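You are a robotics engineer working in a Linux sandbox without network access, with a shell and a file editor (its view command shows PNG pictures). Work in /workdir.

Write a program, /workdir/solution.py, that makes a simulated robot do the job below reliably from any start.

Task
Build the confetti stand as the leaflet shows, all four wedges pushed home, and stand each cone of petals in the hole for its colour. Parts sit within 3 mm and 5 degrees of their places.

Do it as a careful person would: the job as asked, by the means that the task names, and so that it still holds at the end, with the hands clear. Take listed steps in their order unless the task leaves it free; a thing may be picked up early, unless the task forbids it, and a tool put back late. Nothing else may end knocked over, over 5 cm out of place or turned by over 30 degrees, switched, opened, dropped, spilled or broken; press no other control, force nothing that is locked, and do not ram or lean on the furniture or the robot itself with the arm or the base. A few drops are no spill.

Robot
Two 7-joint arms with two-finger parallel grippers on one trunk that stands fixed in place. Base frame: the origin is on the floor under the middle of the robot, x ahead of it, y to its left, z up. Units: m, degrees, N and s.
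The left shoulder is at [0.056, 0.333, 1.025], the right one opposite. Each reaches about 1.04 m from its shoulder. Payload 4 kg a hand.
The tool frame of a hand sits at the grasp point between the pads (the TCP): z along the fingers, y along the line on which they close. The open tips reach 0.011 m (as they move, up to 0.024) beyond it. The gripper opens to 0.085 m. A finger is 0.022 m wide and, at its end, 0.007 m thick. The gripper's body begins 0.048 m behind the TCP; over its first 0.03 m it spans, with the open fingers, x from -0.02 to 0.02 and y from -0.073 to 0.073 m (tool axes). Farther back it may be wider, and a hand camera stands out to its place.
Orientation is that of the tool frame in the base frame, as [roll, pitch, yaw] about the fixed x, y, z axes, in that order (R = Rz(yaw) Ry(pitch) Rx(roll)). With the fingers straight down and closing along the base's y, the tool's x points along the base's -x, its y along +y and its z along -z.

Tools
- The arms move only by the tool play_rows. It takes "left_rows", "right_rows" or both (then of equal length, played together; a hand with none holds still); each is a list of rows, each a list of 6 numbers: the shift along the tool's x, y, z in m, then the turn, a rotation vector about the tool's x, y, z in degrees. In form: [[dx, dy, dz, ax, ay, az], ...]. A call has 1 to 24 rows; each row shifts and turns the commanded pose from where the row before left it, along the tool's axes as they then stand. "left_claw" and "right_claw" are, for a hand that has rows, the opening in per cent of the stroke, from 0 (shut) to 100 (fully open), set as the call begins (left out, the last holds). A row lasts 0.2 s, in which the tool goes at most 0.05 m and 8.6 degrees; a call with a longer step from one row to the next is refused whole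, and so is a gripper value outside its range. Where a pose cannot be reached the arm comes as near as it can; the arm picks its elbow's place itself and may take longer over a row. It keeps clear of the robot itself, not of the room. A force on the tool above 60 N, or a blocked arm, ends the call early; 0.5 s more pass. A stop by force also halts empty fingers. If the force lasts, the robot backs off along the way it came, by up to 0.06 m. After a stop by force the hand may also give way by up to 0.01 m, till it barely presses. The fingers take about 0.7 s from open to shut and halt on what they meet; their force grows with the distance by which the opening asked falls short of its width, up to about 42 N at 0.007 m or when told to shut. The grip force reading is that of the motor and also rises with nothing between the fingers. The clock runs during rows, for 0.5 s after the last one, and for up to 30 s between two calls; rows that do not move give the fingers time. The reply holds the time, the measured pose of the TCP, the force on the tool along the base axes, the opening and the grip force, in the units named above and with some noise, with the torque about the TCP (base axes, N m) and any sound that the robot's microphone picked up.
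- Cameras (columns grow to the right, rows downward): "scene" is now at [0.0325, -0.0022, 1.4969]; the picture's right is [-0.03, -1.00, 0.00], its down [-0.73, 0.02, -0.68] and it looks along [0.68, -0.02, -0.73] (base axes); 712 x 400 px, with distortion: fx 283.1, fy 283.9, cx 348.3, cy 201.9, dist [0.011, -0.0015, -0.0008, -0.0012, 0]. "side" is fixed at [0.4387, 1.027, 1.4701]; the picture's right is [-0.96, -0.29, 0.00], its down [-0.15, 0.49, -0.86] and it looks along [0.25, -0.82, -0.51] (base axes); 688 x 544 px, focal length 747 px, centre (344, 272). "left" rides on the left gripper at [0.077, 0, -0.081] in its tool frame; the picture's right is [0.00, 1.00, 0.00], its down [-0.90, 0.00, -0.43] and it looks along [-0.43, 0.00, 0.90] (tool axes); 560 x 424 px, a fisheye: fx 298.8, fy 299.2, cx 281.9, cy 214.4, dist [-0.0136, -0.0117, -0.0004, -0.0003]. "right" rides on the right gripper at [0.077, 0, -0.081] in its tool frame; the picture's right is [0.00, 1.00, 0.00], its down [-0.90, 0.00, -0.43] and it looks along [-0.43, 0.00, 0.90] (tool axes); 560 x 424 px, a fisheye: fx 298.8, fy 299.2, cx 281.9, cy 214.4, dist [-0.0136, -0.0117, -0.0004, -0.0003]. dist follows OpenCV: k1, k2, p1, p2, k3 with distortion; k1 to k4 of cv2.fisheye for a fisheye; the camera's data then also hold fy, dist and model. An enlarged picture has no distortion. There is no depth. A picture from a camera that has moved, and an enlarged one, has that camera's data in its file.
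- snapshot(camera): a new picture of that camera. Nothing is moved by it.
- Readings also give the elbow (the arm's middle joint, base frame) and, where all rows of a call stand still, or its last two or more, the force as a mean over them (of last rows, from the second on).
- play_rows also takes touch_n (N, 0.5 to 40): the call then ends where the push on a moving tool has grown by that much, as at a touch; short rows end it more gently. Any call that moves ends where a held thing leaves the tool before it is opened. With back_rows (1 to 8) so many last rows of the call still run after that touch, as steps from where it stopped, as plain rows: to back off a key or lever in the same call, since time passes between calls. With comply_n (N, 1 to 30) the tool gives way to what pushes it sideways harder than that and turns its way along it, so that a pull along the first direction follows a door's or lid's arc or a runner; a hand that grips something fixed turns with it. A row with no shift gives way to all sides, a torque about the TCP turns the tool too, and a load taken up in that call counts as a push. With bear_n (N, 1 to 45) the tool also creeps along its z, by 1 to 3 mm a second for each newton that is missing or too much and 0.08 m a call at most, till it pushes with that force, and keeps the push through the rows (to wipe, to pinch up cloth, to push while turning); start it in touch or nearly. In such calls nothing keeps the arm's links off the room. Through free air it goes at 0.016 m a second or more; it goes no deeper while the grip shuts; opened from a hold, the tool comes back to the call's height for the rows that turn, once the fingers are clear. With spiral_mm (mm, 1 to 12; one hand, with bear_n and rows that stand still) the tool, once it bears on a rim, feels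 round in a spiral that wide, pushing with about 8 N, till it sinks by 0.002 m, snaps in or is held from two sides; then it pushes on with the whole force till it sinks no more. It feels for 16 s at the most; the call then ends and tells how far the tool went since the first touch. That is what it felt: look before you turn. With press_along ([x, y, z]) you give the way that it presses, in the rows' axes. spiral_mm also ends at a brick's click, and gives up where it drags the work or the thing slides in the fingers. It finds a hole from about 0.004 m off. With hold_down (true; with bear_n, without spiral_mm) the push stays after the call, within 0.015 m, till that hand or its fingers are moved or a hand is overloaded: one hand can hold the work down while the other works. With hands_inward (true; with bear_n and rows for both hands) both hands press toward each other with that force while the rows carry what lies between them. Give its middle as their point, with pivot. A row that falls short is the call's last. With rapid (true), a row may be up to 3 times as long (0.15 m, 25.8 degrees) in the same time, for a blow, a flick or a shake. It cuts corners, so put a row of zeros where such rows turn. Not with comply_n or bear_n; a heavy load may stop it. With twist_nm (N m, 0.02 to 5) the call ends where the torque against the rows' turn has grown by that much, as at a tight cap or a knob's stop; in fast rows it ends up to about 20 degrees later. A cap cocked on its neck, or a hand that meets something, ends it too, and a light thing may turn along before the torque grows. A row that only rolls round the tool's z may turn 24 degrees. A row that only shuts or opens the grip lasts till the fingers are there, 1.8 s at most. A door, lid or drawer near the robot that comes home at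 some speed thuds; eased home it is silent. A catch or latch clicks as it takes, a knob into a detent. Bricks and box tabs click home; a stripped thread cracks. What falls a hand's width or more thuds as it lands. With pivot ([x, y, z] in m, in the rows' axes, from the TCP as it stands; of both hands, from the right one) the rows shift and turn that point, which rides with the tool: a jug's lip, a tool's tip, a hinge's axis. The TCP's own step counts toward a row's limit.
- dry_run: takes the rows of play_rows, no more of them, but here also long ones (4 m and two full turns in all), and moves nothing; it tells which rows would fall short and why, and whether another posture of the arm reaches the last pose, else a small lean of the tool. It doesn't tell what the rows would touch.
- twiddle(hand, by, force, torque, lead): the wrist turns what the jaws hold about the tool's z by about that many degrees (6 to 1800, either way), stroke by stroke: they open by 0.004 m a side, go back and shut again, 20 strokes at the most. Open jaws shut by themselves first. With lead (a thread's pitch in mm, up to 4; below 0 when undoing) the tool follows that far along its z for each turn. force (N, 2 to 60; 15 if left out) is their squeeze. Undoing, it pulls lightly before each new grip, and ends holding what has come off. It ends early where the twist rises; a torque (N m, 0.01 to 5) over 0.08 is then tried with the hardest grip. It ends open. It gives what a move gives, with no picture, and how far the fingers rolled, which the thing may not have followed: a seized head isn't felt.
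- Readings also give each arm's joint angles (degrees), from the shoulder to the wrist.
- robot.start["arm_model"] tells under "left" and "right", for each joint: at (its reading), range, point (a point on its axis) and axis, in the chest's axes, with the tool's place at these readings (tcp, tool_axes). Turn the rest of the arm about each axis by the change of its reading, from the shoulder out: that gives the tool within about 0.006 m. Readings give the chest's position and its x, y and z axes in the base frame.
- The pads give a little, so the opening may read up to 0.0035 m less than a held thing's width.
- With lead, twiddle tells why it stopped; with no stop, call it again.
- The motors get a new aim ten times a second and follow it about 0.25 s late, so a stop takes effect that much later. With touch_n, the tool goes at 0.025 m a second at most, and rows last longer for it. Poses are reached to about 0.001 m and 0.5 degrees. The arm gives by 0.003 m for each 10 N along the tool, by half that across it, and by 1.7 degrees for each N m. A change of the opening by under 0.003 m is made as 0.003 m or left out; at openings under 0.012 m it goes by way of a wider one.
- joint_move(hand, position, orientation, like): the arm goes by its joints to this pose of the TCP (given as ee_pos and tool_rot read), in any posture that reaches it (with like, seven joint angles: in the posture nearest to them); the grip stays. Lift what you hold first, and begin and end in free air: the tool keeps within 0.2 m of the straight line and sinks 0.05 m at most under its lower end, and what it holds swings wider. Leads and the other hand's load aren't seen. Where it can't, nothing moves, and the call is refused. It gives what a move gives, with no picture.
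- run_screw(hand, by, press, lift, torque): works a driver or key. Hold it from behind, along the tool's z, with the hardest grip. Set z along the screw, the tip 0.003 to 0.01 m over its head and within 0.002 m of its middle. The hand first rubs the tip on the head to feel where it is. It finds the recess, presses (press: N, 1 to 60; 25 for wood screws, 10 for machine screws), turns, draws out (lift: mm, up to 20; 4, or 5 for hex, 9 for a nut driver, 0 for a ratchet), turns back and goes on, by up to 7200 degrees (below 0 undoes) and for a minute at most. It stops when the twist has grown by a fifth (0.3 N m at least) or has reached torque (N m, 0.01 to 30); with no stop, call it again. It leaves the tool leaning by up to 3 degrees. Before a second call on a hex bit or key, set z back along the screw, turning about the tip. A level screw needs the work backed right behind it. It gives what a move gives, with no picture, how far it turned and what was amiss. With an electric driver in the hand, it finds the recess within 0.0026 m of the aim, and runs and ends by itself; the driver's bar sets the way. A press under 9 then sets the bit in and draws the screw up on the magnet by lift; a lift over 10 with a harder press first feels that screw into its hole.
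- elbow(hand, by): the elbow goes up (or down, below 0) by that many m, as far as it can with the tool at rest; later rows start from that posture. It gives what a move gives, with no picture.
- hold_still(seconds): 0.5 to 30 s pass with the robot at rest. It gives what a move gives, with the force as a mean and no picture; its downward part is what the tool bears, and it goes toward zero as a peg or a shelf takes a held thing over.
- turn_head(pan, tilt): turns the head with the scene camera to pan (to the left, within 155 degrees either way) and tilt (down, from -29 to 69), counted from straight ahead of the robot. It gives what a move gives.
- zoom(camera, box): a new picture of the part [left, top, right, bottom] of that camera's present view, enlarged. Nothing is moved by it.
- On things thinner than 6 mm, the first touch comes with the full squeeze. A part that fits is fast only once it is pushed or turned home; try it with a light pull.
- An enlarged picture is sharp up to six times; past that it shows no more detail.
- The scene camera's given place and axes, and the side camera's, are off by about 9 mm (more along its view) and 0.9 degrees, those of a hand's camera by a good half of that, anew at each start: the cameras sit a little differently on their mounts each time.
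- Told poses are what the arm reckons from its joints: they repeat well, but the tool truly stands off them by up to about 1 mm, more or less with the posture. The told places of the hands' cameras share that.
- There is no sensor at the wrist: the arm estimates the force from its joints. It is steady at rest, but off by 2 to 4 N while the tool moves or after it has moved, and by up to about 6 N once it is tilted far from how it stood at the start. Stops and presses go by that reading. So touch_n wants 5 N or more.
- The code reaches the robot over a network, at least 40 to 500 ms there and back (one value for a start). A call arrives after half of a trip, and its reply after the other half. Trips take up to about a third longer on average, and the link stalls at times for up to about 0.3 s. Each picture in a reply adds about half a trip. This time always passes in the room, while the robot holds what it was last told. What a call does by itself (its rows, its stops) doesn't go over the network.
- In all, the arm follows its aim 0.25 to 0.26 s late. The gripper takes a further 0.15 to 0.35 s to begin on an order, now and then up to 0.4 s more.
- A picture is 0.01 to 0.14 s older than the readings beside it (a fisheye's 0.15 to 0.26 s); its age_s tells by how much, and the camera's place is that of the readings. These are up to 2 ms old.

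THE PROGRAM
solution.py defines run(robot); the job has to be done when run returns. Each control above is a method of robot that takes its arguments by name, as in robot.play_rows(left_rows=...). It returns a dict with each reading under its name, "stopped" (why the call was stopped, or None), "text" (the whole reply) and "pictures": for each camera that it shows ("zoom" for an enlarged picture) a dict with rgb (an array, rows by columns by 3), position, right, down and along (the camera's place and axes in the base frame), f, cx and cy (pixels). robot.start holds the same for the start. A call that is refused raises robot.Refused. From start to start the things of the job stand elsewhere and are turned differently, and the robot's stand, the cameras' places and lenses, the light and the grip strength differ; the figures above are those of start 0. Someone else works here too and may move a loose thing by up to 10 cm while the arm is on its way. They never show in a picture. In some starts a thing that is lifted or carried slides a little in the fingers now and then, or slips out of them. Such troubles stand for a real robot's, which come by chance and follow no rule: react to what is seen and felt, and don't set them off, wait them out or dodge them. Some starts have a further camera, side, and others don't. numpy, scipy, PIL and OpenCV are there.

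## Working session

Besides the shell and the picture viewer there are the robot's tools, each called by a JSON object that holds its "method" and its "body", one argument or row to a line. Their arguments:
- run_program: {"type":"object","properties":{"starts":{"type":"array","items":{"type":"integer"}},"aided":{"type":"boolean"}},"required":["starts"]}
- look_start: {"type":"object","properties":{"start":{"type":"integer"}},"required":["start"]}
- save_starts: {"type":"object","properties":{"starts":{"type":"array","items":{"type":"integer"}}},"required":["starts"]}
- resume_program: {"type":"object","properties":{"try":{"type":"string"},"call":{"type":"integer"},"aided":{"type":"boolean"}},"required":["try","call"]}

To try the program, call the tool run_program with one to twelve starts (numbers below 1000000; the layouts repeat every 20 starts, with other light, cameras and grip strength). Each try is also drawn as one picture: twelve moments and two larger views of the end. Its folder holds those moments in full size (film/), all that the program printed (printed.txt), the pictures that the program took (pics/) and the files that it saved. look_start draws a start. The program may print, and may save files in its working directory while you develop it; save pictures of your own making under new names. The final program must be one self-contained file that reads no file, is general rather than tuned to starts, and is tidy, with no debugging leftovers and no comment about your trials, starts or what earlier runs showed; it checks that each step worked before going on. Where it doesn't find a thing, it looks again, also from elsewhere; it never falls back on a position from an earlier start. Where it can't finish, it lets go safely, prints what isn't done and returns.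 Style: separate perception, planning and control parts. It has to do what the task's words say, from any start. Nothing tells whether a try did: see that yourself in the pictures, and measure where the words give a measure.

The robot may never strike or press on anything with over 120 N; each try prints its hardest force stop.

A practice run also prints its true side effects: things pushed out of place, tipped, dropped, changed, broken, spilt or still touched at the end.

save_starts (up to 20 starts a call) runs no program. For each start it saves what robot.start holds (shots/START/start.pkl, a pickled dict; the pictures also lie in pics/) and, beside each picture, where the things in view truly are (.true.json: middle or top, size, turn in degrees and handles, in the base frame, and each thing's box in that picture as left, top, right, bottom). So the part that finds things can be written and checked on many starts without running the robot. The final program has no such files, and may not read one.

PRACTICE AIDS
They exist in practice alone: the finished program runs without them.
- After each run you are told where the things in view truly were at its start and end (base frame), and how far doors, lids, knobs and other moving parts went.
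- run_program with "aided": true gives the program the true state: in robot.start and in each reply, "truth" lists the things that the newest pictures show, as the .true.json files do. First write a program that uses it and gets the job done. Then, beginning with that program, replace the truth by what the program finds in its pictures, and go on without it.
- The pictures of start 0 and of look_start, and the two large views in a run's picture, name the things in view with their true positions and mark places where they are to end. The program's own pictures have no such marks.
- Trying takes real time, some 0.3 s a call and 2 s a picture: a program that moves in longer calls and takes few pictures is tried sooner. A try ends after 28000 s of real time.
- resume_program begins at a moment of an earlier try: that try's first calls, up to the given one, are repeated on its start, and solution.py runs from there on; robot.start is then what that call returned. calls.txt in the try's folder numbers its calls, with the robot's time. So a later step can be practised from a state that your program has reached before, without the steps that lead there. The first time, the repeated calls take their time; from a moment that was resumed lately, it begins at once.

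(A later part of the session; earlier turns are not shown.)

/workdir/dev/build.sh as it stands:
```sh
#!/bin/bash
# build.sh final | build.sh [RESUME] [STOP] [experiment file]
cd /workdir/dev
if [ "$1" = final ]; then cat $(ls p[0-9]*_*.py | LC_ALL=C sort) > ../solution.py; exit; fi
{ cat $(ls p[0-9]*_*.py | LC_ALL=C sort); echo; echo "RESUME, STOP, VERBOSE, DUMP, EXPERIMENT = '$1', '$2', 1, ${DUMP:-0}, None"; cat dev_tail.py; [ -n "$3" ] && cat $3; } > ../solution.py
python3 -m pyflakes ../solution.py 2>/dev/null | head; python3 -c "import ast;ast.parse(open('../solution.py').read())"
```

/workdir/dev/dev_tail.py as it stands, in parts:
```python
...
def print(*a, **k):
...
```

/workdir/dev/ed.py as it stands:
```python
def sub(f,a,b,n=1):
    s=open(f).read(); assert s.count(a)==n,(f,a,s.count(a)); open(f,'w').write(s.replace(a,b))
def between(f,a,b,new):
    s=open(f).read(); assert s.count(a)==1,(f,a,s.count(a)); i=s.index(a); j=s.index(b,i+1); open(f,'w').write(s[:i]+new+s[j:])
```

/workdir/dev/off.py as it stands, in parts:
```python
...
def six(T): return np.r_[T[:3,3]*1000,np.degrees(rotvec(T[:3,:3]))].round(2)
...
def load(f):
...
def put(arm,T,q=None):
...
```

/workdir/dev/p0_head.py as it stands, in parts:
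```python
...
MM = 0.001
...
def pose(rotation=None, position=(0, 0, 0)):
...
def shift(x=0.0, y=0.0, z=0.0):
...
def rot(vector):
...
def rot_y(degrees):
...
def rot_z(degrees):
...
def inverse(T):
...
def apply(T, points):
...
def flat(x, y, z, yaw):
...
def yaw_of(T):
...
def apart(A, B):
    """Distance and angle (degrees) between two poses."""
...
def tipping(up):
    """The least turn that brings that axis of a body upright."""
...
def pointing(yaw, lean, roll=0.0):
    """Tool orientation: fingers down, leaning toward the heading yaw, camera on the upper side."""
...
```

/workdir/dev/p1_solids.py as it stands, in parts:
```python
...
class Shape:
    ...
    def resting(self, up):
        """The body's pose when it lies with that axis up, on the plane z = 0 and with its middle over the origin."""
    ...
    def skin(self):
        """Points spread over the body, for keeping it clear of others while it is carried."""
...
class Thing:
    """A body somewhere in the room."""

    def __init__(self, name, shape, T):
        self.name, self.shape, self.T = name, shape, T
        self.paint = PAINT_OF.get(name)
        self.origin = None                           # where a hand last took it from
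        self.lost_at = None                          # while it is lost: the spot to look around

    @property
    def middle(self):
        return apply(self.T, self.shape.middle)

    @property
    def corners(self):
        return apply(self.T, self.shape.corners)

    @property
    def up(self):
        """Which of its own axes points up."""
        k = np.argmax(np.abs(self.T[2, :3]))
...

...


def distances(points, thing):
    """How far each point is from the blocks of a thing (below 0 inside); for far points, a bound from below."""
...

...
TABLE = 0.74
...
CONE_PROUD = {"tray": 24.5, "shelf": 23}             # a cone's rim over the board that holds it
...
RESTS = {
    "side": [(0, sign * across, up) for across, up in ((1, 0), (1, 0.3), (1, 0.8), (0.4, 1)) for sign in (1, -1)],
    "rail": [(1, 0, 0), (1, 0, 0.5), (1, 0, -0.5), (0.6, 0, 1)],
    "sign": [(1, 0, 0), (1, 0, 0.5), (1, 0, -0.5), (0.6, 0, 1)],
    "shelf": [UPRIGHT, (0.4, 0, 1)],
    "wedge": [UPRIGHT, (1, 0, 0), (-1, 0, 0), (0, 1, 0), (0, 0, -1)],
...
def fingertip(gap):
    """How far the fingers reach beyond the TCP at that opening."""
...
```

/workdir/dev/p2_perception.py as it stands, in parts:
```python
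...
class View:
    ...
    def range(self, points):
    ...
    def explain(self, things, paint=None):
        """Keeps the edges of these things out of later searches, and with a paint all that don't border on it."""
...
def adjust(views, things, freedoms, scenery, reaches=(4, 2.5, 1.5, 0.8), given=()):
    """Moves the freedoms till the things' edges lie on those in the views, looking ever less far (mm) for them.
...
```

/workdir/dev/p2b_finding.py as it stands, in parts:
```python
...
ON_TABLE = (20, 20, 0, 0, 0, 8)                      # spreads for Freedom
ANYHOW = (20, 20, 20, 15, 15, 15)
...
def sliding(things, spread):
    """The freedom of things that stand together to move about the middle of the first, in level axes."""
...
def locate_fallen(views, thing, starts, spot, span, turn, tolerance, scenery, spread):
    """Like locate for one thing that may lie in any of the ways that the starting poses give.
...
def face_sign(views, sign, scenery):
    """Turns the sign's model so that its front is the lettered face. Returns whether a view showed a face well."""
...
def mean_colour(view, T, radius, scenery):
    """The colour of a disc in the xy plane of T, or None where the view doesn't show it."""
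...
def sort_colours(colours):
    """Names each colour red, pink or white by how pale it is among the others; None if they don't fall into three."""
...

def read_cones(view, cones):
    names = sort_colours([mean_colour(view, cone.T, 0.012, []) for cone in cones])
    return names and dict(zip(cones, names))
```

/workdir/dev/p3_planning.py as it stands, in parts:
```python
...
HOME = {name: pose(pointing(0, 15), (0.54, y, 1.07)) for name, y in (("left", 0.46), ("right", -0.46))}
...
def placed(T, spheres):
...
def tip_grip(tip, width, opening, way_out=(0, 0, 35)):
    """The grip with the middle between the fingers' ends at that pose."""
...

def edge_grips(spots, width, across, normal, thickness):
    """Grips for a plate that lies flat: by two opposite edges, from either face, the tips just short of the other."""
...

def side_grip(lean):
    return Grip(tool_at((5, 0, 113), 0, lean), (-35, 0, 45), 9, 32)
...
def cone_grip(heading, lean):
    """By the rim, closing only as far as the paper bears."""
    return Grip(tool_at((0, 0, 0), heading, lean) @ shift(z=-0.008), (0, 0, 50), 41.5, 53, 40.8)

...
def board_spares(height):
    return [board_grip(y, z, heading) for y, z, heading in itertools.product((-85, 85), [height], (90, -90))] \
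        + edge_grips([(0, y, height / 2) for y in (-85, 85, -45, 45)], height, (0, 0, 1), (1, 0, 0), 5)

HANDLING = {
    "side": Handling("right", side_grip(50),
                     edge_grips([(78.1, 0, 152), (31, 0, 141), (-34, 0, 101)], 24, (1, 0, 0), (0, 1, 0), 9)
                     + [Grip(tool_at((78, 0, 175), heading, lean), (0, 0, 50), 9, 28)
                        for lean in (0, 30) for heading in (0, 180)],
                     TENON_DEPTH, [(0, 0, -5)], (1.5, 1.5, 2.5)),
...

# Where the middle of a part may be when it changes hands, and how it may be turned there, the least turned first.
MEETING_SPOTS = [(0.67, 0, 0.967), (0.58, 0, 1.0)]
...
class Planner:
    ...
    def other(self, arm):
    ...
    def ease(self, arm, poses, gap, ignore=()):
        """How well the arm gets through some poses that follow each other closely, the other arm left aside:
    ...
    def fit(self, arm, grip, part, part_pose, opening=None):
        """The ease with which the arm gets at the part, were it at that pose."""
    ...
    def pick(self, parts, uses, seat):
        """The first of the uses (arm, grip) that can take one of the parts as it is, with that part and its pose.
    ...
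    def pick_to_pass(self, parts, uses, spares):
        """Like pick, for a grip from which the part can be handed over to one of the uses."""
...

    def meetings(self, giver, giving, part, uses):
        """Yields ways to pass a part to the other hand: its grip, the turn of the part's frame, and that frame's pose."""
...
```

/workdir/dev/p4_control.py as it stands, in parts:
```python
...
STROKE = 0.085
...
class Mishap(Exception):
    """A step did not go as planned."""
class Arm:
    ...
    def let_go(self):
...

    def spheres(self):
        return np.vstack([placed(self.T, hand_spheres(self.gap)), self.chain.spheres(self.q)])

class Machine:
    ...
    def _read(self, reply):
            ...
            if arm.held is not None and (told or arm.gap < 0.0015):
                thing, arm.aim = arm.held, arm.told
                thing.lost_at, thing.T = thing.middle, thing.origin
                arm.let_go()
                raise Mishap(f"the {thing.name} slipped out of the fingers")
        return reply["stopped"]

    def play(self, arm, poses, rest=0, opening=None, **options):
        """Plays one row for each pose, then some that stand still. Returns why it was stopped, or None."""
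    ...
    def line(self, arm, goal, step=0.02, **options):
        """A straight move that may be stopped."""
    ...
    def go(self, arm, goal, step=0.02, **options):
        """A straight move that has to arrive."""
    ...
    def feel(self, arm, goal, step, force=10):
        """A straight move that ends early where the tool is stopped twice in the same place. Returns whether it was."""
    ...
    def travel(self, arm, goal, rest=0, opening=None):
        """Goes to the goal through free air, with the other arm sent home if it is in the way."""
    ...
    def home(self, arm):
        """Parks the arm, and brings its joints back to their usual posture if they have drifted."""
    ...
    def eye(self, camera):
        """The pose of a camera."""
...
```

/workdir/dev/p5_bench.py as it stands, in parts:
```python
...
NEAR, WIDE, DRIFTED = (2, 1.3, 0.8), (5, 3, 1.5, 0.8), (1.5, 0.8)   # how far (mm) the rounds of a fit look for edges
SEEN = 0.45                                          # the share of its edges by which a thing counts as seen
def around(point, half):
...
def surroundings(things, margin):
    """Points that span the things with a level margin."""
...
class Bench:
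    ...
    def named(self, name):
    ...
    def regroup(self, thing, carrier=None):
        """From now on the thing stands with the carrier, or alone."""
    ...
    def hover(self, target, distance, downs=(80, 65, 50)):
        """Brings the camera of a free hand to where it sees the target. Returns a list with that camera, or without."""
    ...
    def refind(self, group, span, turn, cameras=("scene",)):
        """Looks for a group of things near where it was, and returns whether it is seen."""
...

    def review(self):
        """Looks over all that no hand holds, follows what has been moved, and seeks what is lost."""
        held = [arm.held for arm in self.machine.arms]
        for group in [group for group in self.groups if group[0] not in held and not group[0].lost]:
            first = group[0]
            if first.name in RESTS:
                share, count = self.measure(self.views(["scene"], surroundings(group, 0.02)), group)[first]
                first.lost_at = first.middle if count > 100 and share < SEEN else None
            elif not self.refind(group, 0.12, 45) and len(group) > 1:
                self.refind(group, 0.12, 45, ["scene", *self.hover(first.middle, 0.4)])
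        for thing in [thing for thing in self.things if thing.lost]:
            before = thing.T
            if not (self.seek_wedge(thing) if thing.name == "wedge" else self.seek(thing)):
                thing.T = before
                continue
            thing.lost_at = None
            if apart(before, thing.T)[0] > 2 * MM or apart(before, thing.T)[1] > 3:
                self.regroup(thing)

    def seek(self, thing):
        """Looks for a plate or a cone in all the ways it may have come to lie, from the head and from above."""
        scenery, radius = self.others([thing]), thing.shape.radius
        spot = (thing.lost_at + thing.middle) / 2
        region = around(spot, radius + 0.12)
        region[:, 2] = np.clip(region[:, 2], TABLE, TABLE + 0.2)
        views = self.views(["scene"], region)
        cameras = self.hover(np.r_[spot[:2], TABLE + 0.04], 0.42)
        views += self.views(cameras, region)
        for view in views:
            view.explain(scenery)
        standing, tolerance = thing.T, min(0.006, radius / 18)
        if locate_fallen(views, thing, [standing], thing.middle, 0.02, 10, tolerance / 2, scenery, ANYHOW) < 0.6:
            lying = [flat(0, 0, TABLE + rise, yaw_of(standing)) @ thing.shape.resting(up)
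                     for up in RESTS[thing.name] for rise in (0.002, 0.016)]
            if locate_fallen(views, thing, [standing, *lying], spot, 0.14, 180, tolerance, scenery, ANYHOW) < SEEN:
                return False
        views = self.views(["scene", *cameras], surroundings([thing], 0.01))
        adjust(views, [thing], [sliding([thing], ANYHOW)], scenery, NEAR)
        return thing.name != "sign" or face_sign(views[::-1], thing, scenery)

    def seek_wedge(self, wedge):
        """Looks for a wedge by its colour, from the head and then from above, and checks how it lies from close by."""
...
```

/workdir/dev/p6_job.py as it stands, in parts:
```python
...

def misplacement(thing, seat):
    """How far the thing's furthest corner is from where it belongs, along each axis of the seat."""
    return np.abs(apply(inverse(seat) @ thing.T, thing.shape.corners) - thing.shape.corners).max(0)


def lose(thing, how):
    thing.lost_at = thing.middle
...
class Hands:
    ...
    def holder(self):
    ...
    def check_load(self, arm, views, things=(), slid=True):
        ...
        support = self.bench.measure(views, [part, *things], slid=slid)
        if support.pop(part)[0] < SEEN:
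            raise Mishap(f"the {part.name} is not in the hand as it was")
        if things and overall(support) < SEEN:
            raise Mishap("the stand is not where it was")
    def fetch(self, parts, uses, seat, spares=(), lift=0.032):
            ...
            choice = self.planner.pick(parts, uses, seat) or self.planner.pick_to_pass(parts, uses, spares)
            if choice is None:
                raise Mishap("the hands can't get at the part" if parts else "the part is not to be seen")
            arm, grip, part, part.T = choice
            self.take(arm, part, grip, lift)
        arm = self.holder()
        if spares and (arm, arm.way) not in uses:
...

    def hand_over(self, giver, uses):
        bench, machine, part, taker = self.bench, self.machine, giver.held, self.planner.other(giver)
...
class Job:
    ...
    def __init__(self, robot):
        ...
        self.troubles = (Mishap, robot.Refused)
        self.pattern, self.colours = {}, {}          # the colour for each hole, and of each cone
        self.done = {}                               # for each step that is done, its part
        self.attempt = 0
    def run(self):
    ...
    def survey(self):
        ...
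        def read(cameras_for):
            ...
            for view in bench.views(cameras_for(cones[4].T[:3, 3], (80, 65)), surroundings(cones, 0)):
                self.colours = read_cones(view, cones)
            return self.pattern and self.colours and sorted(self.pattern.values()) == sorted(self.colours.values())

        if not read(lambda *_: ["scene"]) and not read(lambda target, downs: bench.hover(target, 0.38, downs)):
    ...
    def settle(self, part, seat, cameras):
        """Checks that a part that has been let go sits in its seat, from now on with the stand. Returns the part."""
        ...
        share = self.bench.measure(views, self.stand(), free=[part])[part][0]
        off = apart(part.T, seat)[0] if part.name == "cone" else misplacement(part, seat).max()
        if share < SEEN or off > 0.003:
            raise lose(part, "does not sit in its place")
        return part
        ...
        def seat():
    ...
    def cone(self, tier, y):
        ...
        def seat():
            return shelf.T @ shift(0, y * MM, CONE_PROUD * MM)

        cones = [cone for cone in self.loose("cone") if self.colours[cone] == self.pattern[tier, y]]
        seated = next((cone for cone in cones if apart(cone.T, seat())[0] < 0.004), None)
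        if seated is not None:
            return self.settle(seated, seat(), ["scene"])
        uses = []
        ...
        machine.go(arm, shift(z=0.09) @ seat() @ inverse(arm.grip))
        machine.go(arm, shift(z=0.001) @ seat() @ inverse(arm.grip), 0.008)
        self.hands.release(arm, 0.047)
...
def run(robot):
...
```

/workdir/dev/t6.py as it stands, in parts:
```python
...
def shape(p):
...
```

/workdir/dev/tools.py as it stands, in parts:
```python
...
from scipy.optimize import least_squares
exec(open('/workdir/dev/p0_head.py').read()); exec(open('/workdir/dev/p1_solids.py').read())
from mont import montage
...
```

```bash
cd /workdir/dev; python3 - <<'E'
from ed import *
sub('p1_solids.py','''    @property
    def lost(self):''','''    @property
    def laid(self):
        """Its pose if it sank level onto the table."""
        turn = tipping(self.T[:3, :3] @ self.up) @ self.T[:3, :3]
        lowest = (self.shape.corners @ turn[2]).min()
        return pose(turn, (*(self.middle - turn @ self.shape.middle)[:2], TABLE - lowest))

    @property
    def lost(self):''')
sub('p1_solids.py','''def distances(points, thing):''','''def misplacement(thing, seat):
    """How far the thing's furthest corner is from where it would be at that pose, along each axis of the pose."""
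    return np.abs(apply(inverse(seat) @ thing.T, thing.shape.corners) - thing.shape.corners).max(0)


def distances(points, thing):''')
between('p6_job.py','def misplacement(','def lose(','')
# ---- grips
between('p3_planning.py','def edge_grips(','def side_grip(','''def edge_grips(spots, width, across, normal, thickness, leans=(0,)):
    """Grips for a plate that lies flat: by two opposite edges, from either face, the tips just short of the other."""
    grips = []
    for lean, spot, face, roll in itertools.product(leans, spots, (1, -1), (1, -1)):
        y, z = roll * np.array(across), face * np.array(normal)
        depth = thickness / 2 - 1 - 11 * np.sin(np.radians(abs(lean)))
        tip = pose(np.c_[np.cross(y, z), y, z] @ rot_y(lean), (spot + z * depth) * MM)
        grips.append(tip_grip(tip, width, width + 10, -45 * z))
    return grips


''')
sub('p3_planning.py','''(0, 0, 50), 41.5, 53, 40.8)''','''(0, 0, 50), 41.5, 53, 40.1)''')
sub('p3_planning.py','''for y in (-85, 85, -45, 45)], height''','''for y in (-85, 85, -45, 45, -112, 112, -138, 138)], height''')
sub('p3_planning.py','''        + edge_grips([(0, y, height / 2) for y in (-85, 85, -45, 45, -112, 112, -138, 138)], height, (0, 0, 1), (1, 0, 0), 5)''',
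'''        + edge_grips([(0, end * y, height / 2) for y in (85, 45, 112, 138) for end in (-1, 1)],
                     height, (0, 0, 1), (1, 0, 0), 5)''')
sub('p3_planning.py','''24, (1, 0, 0), (0, 1, 0), 9)''','''24, (1, 0, 0), (0, 1, 0), 9, (0, -15, 15))''')
sub('p3_planning.py','''    def meetings(self''','''    def clearing(self, part, spares):
        """A way to pull a plate that lies hemmed in to where a hand can grip it, with two fingertips on its face.

        Returns the arm and the tool's poses at the start and at the end of the pull, or None.
        """
        others = [thing for thing in self.things if thing is not part and not thing.lost]
        normal = part.T[:3, :3] @ part.up

        def room(T):
            return min(distances(apply(T, part.shape.skin()), thing).min() for thing in others)

        lengthwise = part.T[:3, np.argmax(np.ptp(part.shape.corners, axis=0))]
        heading = np.degrees(np.arctan2(lengthwise[1], lengthwise[0]))
        face = part.middle + normal * np.ptp(part.shape.corners @ part.up) / 2
        presses = [pose(pointing(heading + turn, 0), face + aside * lengthwise) @ pose(rot_y(lean))
                   @ shift(z=-fingertip(PULLING_GAP) - 0.011 * np.sin(np.radians(abs(lean))))
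                   for aside in (0, -0.05, 0.05) for lean in (0, -20, 20) for turn in (90, -90, 0, 180)]
        for length, turn in itertools.product((0.025, 0.05, 0.08, 0.12), range(0, 360, 30)):
            move = length * rot_z(heading + turn)[:, 0]
            end = shift(*move) @ part.laid
            if np.any(np.abs(part.middle + move - (0.75, 0, TABLE))[:2] > (0.2, 0.52)) or room(end) < 2 * MM \\
                    or min(room(shift(*move * share) @ part.T) for share in (0.2, 0.4, 0.7)) < min(room(part.T), 0) - MM:
                continue
            if any(self.fit(arm, grip, part, end) > 2.5 * MM for arm in self.arms[::-1] for grip in spares):
                sunk = move + (end - part.T)[2] @ (*part.shape.middle, 1) * np.array([0, 0, 1])
                for arm, start in itertools.product(self.arms[::-1], presses):
                    way = [shift(z=0.04) @ start, *(shift(*sunk * share) @ start for share in (0, 0.3, 0.6, 1))]
                    if self.ease(arm, [shift(z=0.002) @ T for T in way], PULLING_GAP, [part]) > MM:
                        return arm, start, shift(*move) @ start
        return None

    def meetings(self''')
sub('p3_planning.py','''# Where the middle of a part may be when''','''PULLING_GAP = 0.02

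# Where the middle of a part may be when''')
# ---- hands
sub('p6_job.py','''            if choice is None:
                raise Mishap("the hands can't get at the part" if parts else "the part is not to be seen")
''','''            if choice is None:
                if parts and spares:
                    self.pull_clear(parts[0], spares)
                raise Mishap("the hands can't get at the part" if parts else "the part is not to be seen")
''')
sub('p6_job.py','''    def hand_over(self''','''    def pull_clear(self, part, spares):
        """Drags a plate that the fingers can't get round to a freer place. It has to be looked for afresh then."""
        machine, clearing = self.machine, self.planner.clearing(part, spares)
        part.lost_at = part.middle
        if clearing is None:
            return
        arm, start, end = clearing
        machine.home(self.planner.other(arm))
        machine.travel(arm, shift(z=0.04) @ start, opening=PULLING_GAP)
        machine.feel(arm, shift(z=0.002) @ start, 0.005)
        down = (-start[2, :3]).tolist()
        machine.play(arm, [], rest=6, bear_n=10, press_along=down)
        machine.line(arm, end @ inverse(start) @ arm.T, 0.006, bear_n=10, press_along=down)
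        part.T = end @ inverse(start) @ part.laid
        part.lost_at = part.middle
        machine.go(arm, shift(z=0.05) @ arm.T)

    def hand_over(self''')
sub('p6_job.py','''        if support.pop(part)[0] < SEEN:
            raise Mishap(f"the {part.name} is not in the hand as it was")
''','''        share = support.pop(part)[0]
        if part.name == "cone" and share < 0.6:      # its grip is too light to tell by
            arm.miss_load()
        if share < SEEN:
            raise Mishap(f"the {part.name} is not in the hand as it was")
''')
sub('p4_control.py','''                thing, arm.aim = arm.held, arm.told
                thing.lost_at, thing.T = thing.middle, thing.origin
                arm.let_go()
                raise Mishap(f"the {thing.name} slipped out of the fingers")
''','''                arm.miss_load()
''')
sub('p4_control.py','''    def spheres(self):
        return np.vstack([placed(self.T''','''    def miss_load(self):
        """Gives up what the hand held for lost, somewhere between here and where it came from."""
        thing, self.aim = self.held, self.told
        thing.lost_at, thing.T = thing.middle, thing.origin
        self.let_go()
        raise Mishap(f"the {thing.name} slipped out of the fingers")

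    def spheres(self):
        return np.vstack([placed(self.T''')
# ---- colours of the cones
sub('p6_job.py','''        self.pattern, self.colours = {}, {}          # the colour for each hole, and of each cone
''','''        self.pattern = {}                            # the colour for each hole
''')
sub('p6_job.py','''                self.colours = read_cones(view, cones)
            return self.pattern and self.colours and sorted(self.pattern.values()) == sorted(self.colours.values())
''','''                read_cones(view, cones)
            return self.pattern and sorted(self.pattern.values()) == sorted(str(cone.paint) for cone in cones)
''')
sub('p6_job.py','self.colours[cone] == self','cone.paint == self')
sub('p2b_finding.py','''    names = sort_colours([mean_colour(view, cone.T, 0.012, []) for cone in cones])
    return names and dict(zip(cones, names))''','''    """Notes the colour of each cone, if the view tells them apart."""
    for cone, name in zip(cones, sort_colours([mean_colour(view, cone.T, 0.012, []) for cone in cones]) or ()):
        cone.paint = name''')
sub('p6_job.py','shift(0, y * MM, CONE_PROUD * MM)','shift(0, y * MM, CONE_PROUD["shelf"] * MM)')
sub('p6_job.py','machine.go(arm, shift(z=0.001) @ seat() @ inverse(arm.grip), 0.008)','machine.go(arm, shift(z=0.0025) @ seat() @ inverse(arm.grip), 0.008)')
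sub('p6_job.py','''            return self.settle(seated, seat(), ["scene"])''','''            return self.settle(seated, seat(), ["scene", *self.bench.hover(seat()[:3, 3], 0.25)])''')
sub('p6_job.py','''        off = apart(part.T, seat)[0] if part.name == "cone" else misplacement(part, seat).max()
        if share < SEEN or off > 0.003:
''','''        if part.name == "cone":
            sits = apart(part.T, seat)[0] < 0.0035 and part.T[2, 2] > np.cos(np.radians(4.5))
        else:
            sits = misplacement(part, seat).max() < 0.003
        if share < SEEN or not sits:
''')
# ---- looking for things
between('p5_bench.py','    def review(self):','    def seek_wedge(','''    def review(self):
        """Looks over all that no hand holds, follows what has been moved, and seeks what is lost."""
        for group in self.groups:
            first = group[0]
            if first.name not in RESTS and not self.refind(group, 0.12, 45) and len(group) > 1:
                self.refind(group, 0.12, 45, ["scene", *self.hover(first.middle, 0.4)])
        lost = [thing for thing in self.things if thing.lost]
        for thing in lost:
            self.retrace(thing)
        held = [arm.held for arm in self.machine.arms]
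        for group in [group for group in self.groups if group[0].name != "base" and group[0] not in held + lost]:
            parts = [thing for thing in group if thing.name in RESTS and thing not in lost]
            views = self.views(["scene"], surroundings(group, 0.02)) if parts else []
            for part, (share, count) in adjust(views, parts, [sliding(parts or group, ON_TABLE)], self.others([]), NEAR).items():
                part.lost_at = part.middle if count > 60 and share < SEEN else None
        for thing in [thing for thing in self.things if thing.lost and thing not in lost]:
            self.retrace(thing)

    def retrace(self, thing):
        """Looks for a lost thing near where it was last, and then near where it was taken from."""
        before = thing.T
        for thing.T in [before] + [thing.origin] * (thing.origin is not None and thing.origin is not before):
            if self.seek_wedge(thing) if thing.name == "wedge" else self.seek(thing):
                thing.lost_at = None
                if misplacement(thing, before).max() > 3 * MM:
                    self.regroup(thing)
                return
        thing.T = before

    def seek(self, thing):
        """Looks for a plate or a cone in all the ways it may have come to lie, from the head and from above."""
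        scenery, radius, standing = self.others([thing]), thing.shape.radius, thing.T
        way = thing.lost_at - thing.middle
        spot = thing.middle + way * min(0.5, 0.06 / (np.linalg.norm(way[:2]) + MM))
        region = around(spot, radius + 0.12)
        region[:, 2] = np.clip(region[:, 2], TABLE, TABLE + 0.2)
        views = self.views(["scene"], region)
        cameras = self.hover(np.r_[spot[:2], TABLE + 0.04], 0.42)
        views += self.views(cameras, region)
        for view in views:
            view.explain(scenery, thing.paint)
        tolerance = min(0.006, radius / 18)
        if locate_fallen(views, thing, [standing], thing.middle, 0.02, 10, tolerance / 2, scenery, ANYHOW) < 0.65:
            lying = [flat(0, 0, TABLE + rise, yaw_of(standing)) @ thing.shape.resting(up)
                     for up in RESTS[thing.name] for rise in (0.002, 0.016)]
            if locate_fallen(views, thing, [standing, *lying], spot, 0.14, 180, tolerance, scenery, ANYHOW) < 0.5:
                return False
        views = self.views(["scene", *cameras], surroundings([thing], 0.01))
        adjust(views, [thing], [sliding([thing], ANYHOW)], scenery, NEAR)
        if misplacement(thing, thing.laid).max() < 3.5 * MM:
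            thing.T = thing.laid
        return thing.name != "sign" or face_sign(views[::-1], thing, scenery)

''')
E
cat > x_drop.py <<'E'
import random, zlib
_rnd = None
def _inject(job, plan):
    """plan: {title prefix: number of drops}"""
    global _rnd
    r = job.machine.robot; real = r._r
    _rnd = random.Random(zlib.crc32(repr(np.round(real.start['left_ee_pos'], 3)).encode()) + SEED)
    state = dict(calls=0, part=None)
    class R:
        start, Refused = real.start, real.Refused
        def __getattr__(s, n): return getattr(real, n)
        def play_rows(s, **k):
            arm = job.machine.left if 'left_rows' in k else job.machine.right
            key = next((p for p in plan if plan[p] > 0 and getattr(r, 'title', '').startswith(p)), None)
            rows = k[arm.name + '_rows']
            if arm.held is None: 
                if job.hands.holder() is None: state['calls'] = 0
                return real.play_rows(**k)
            state['calls'] += 1
            cone = arm.held.name == 'cone'
            if key is None or state['calls'] != (1 if cone else 2) or len(rows) < 3: return real.play_rows(**k)
            plan[key] -= 1
            n = min(len(rows) - 2, _rnd.randint(4, 11) if cone else _rnd.choice(ROWS))
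            print(f'  INJECT {arm.held.name} after row {n}')
            if n: real.play_rows(**{arm.name + '_rows': rows[:n]}); r.n += 1
            real.play_rows(**{arm.name + '_rows': rows[n:n + 2], arm.name + '_claw': min(100., arm.gap / STROKE * 100 + 22)}); r.n += 1
            real.play_rows(**{arm.name + '_rows': [[0, 0, -.012, 0, 0, 0]] * 2}); r.n += 1
            out = real.play_rows(**{arm.name + '_rows': [[0] * 6], arm.name + '_claw': 47. if cone else 0.})
            out['stopped'] = f'stopped in row 1 ({arm.name} hand): the held thing left the tool'
            return out
    r._r = R()
def EXPERIMENT(job):
    _inject(job, dict(PLAN)); job.run()
E
cat > x_d1.py <<'E'
SEED, ROWS = 0, (0, 1, 2, 3, 4, 5)
PLAN = {'the left side': 1, 'the right side': 1, 'the front rail': 1, 'the upper shelf': 1, 'the lower shelf': 1, 'the upper right w': 1, 'the lower left w': 1, 'the sign': 1, 'cone 2 from the right on the upper': 1}
E
cat x_drop.py x_d1.py > /tmp/x.py; DUMP=1 ./build.sh "" "cone 3" /tmp/x.py
```

```text
(no output)
```

```bash
cd /workdir/dev; cat > t20.py <<'E'
from off import *
def U(s): return pose(rot(np.radians(s[3:])),np.array(s[:3])*MM)
for run,name,s in (('020_start8','rail',[691.19,-399.2,743.6,-74.54,66.96,73.25]),('020_start0','sign',[708.28,-381.01,742.64,-65.31,71.17,65.82])):
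    job=load(sorted(glob.glob(f'/workdir/runs/{run}/rc*.pkl'))[0]); m=job.machine; P=m.planner; b=job.bench
    for a in m.arms: a.way=a.held=None; put(a,HOME[a.name])
    part=b.named(name)[0]; part.T=U(s); part.lost_at=None; print(misplacement(part,part.laid)*1000); part.T=part.laid
    h=HANDLING[name]; uses=[(getattr(m,n),g) for n,g in h.uses]
    t=time.time(); c=P.pick([part],uses,np.eye(4)) or P.pick_to_pass([part],uses,h.spares); print(run,c and (c[0].name,six(c[1].T),P.fit(c[0],c[1],part,part.T)),round(time.time()-t,1))
    t=time.time(); c=P.clearing(part,h.spares); print('  clearing',c and (c[0].name,six(c[1]),six(c[2])),round(time.time()-t,1))
E
python3 t20.py
```

```text
[1.135 0.001 0.046]
020_start8 ('right', array([-21.74, 138.  ,  15.  , -69.28,  69.28, -69.28]), np.float64(0.002049482422720575)) 0.7
  clearing ('right', array([ 689.59, -384.29,  768.84,  133.89, -120.3 ,    0.  ]), array([ 570.27, -397.08,  768.84,  133.89, -120.3 ,    0.  ])) 5.6
[0.633 0.001 0.022]
020_start0 None 1.2
  clearing None 0.1
```

```bash
cd /workdir/dev; python3 - <<'E'
from ed import *
between('p3_planning.py','        for length, turn in itertools.product((0.025','            if any(self.fit(arm, grip, part, end)','''        tightest = min(room(part.T), 0) - MM
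        for length, turn in itertools.product((0.025, 0.05, 0.075, 0.1, 0.13), range(0, 360, 6)):
            move = length * rot_z(heading + turn)[:, 0]
            end = shift(*move) @ part.laid
            if (turn % 30 and 12 < turn % 180 < 168) or np.any(np.abs(part.middle + move - (0.76, 0, 0))[:2] > (0.2, 0.52)) \\
                    or any(room(T) < tightest for T in [end, *(shift(*move * k / 4) @ part.T for k in (1, 2, 3))]):
                continue
''')
E
python3 t20.py
```

```text
[1.135 0.001 0.046]
020_start8 ('right', array([-21.74, 138.  ,  15.  , -69.28,  69.28, -69.28]), np.float64(0.002049482422720575)) 0.8
  clearing ('right', array([ 689.59, -384.29,  768.84,  133.89, -120.3 ,    0.  ]), array([ 590.16, -394.95,  768.84,  133.89, -120.3 ,    0.  ])) 17.0
[0.633 0.001 0.022]
020_start0 None 1.2
  clearing ('right', array([ 710.52, -355.11,  768.84,  121.67, -132.65,   -0.  ]), array([ 660.71, -350.8 ,  768.84,  121.67, -132.65,   -0.  ])) 4.6
```

```bash
cd /workdir/dev; DUMP=1 ./build.sh "" "cone 3" /tmp/x.py
```

```text
(no output)
```

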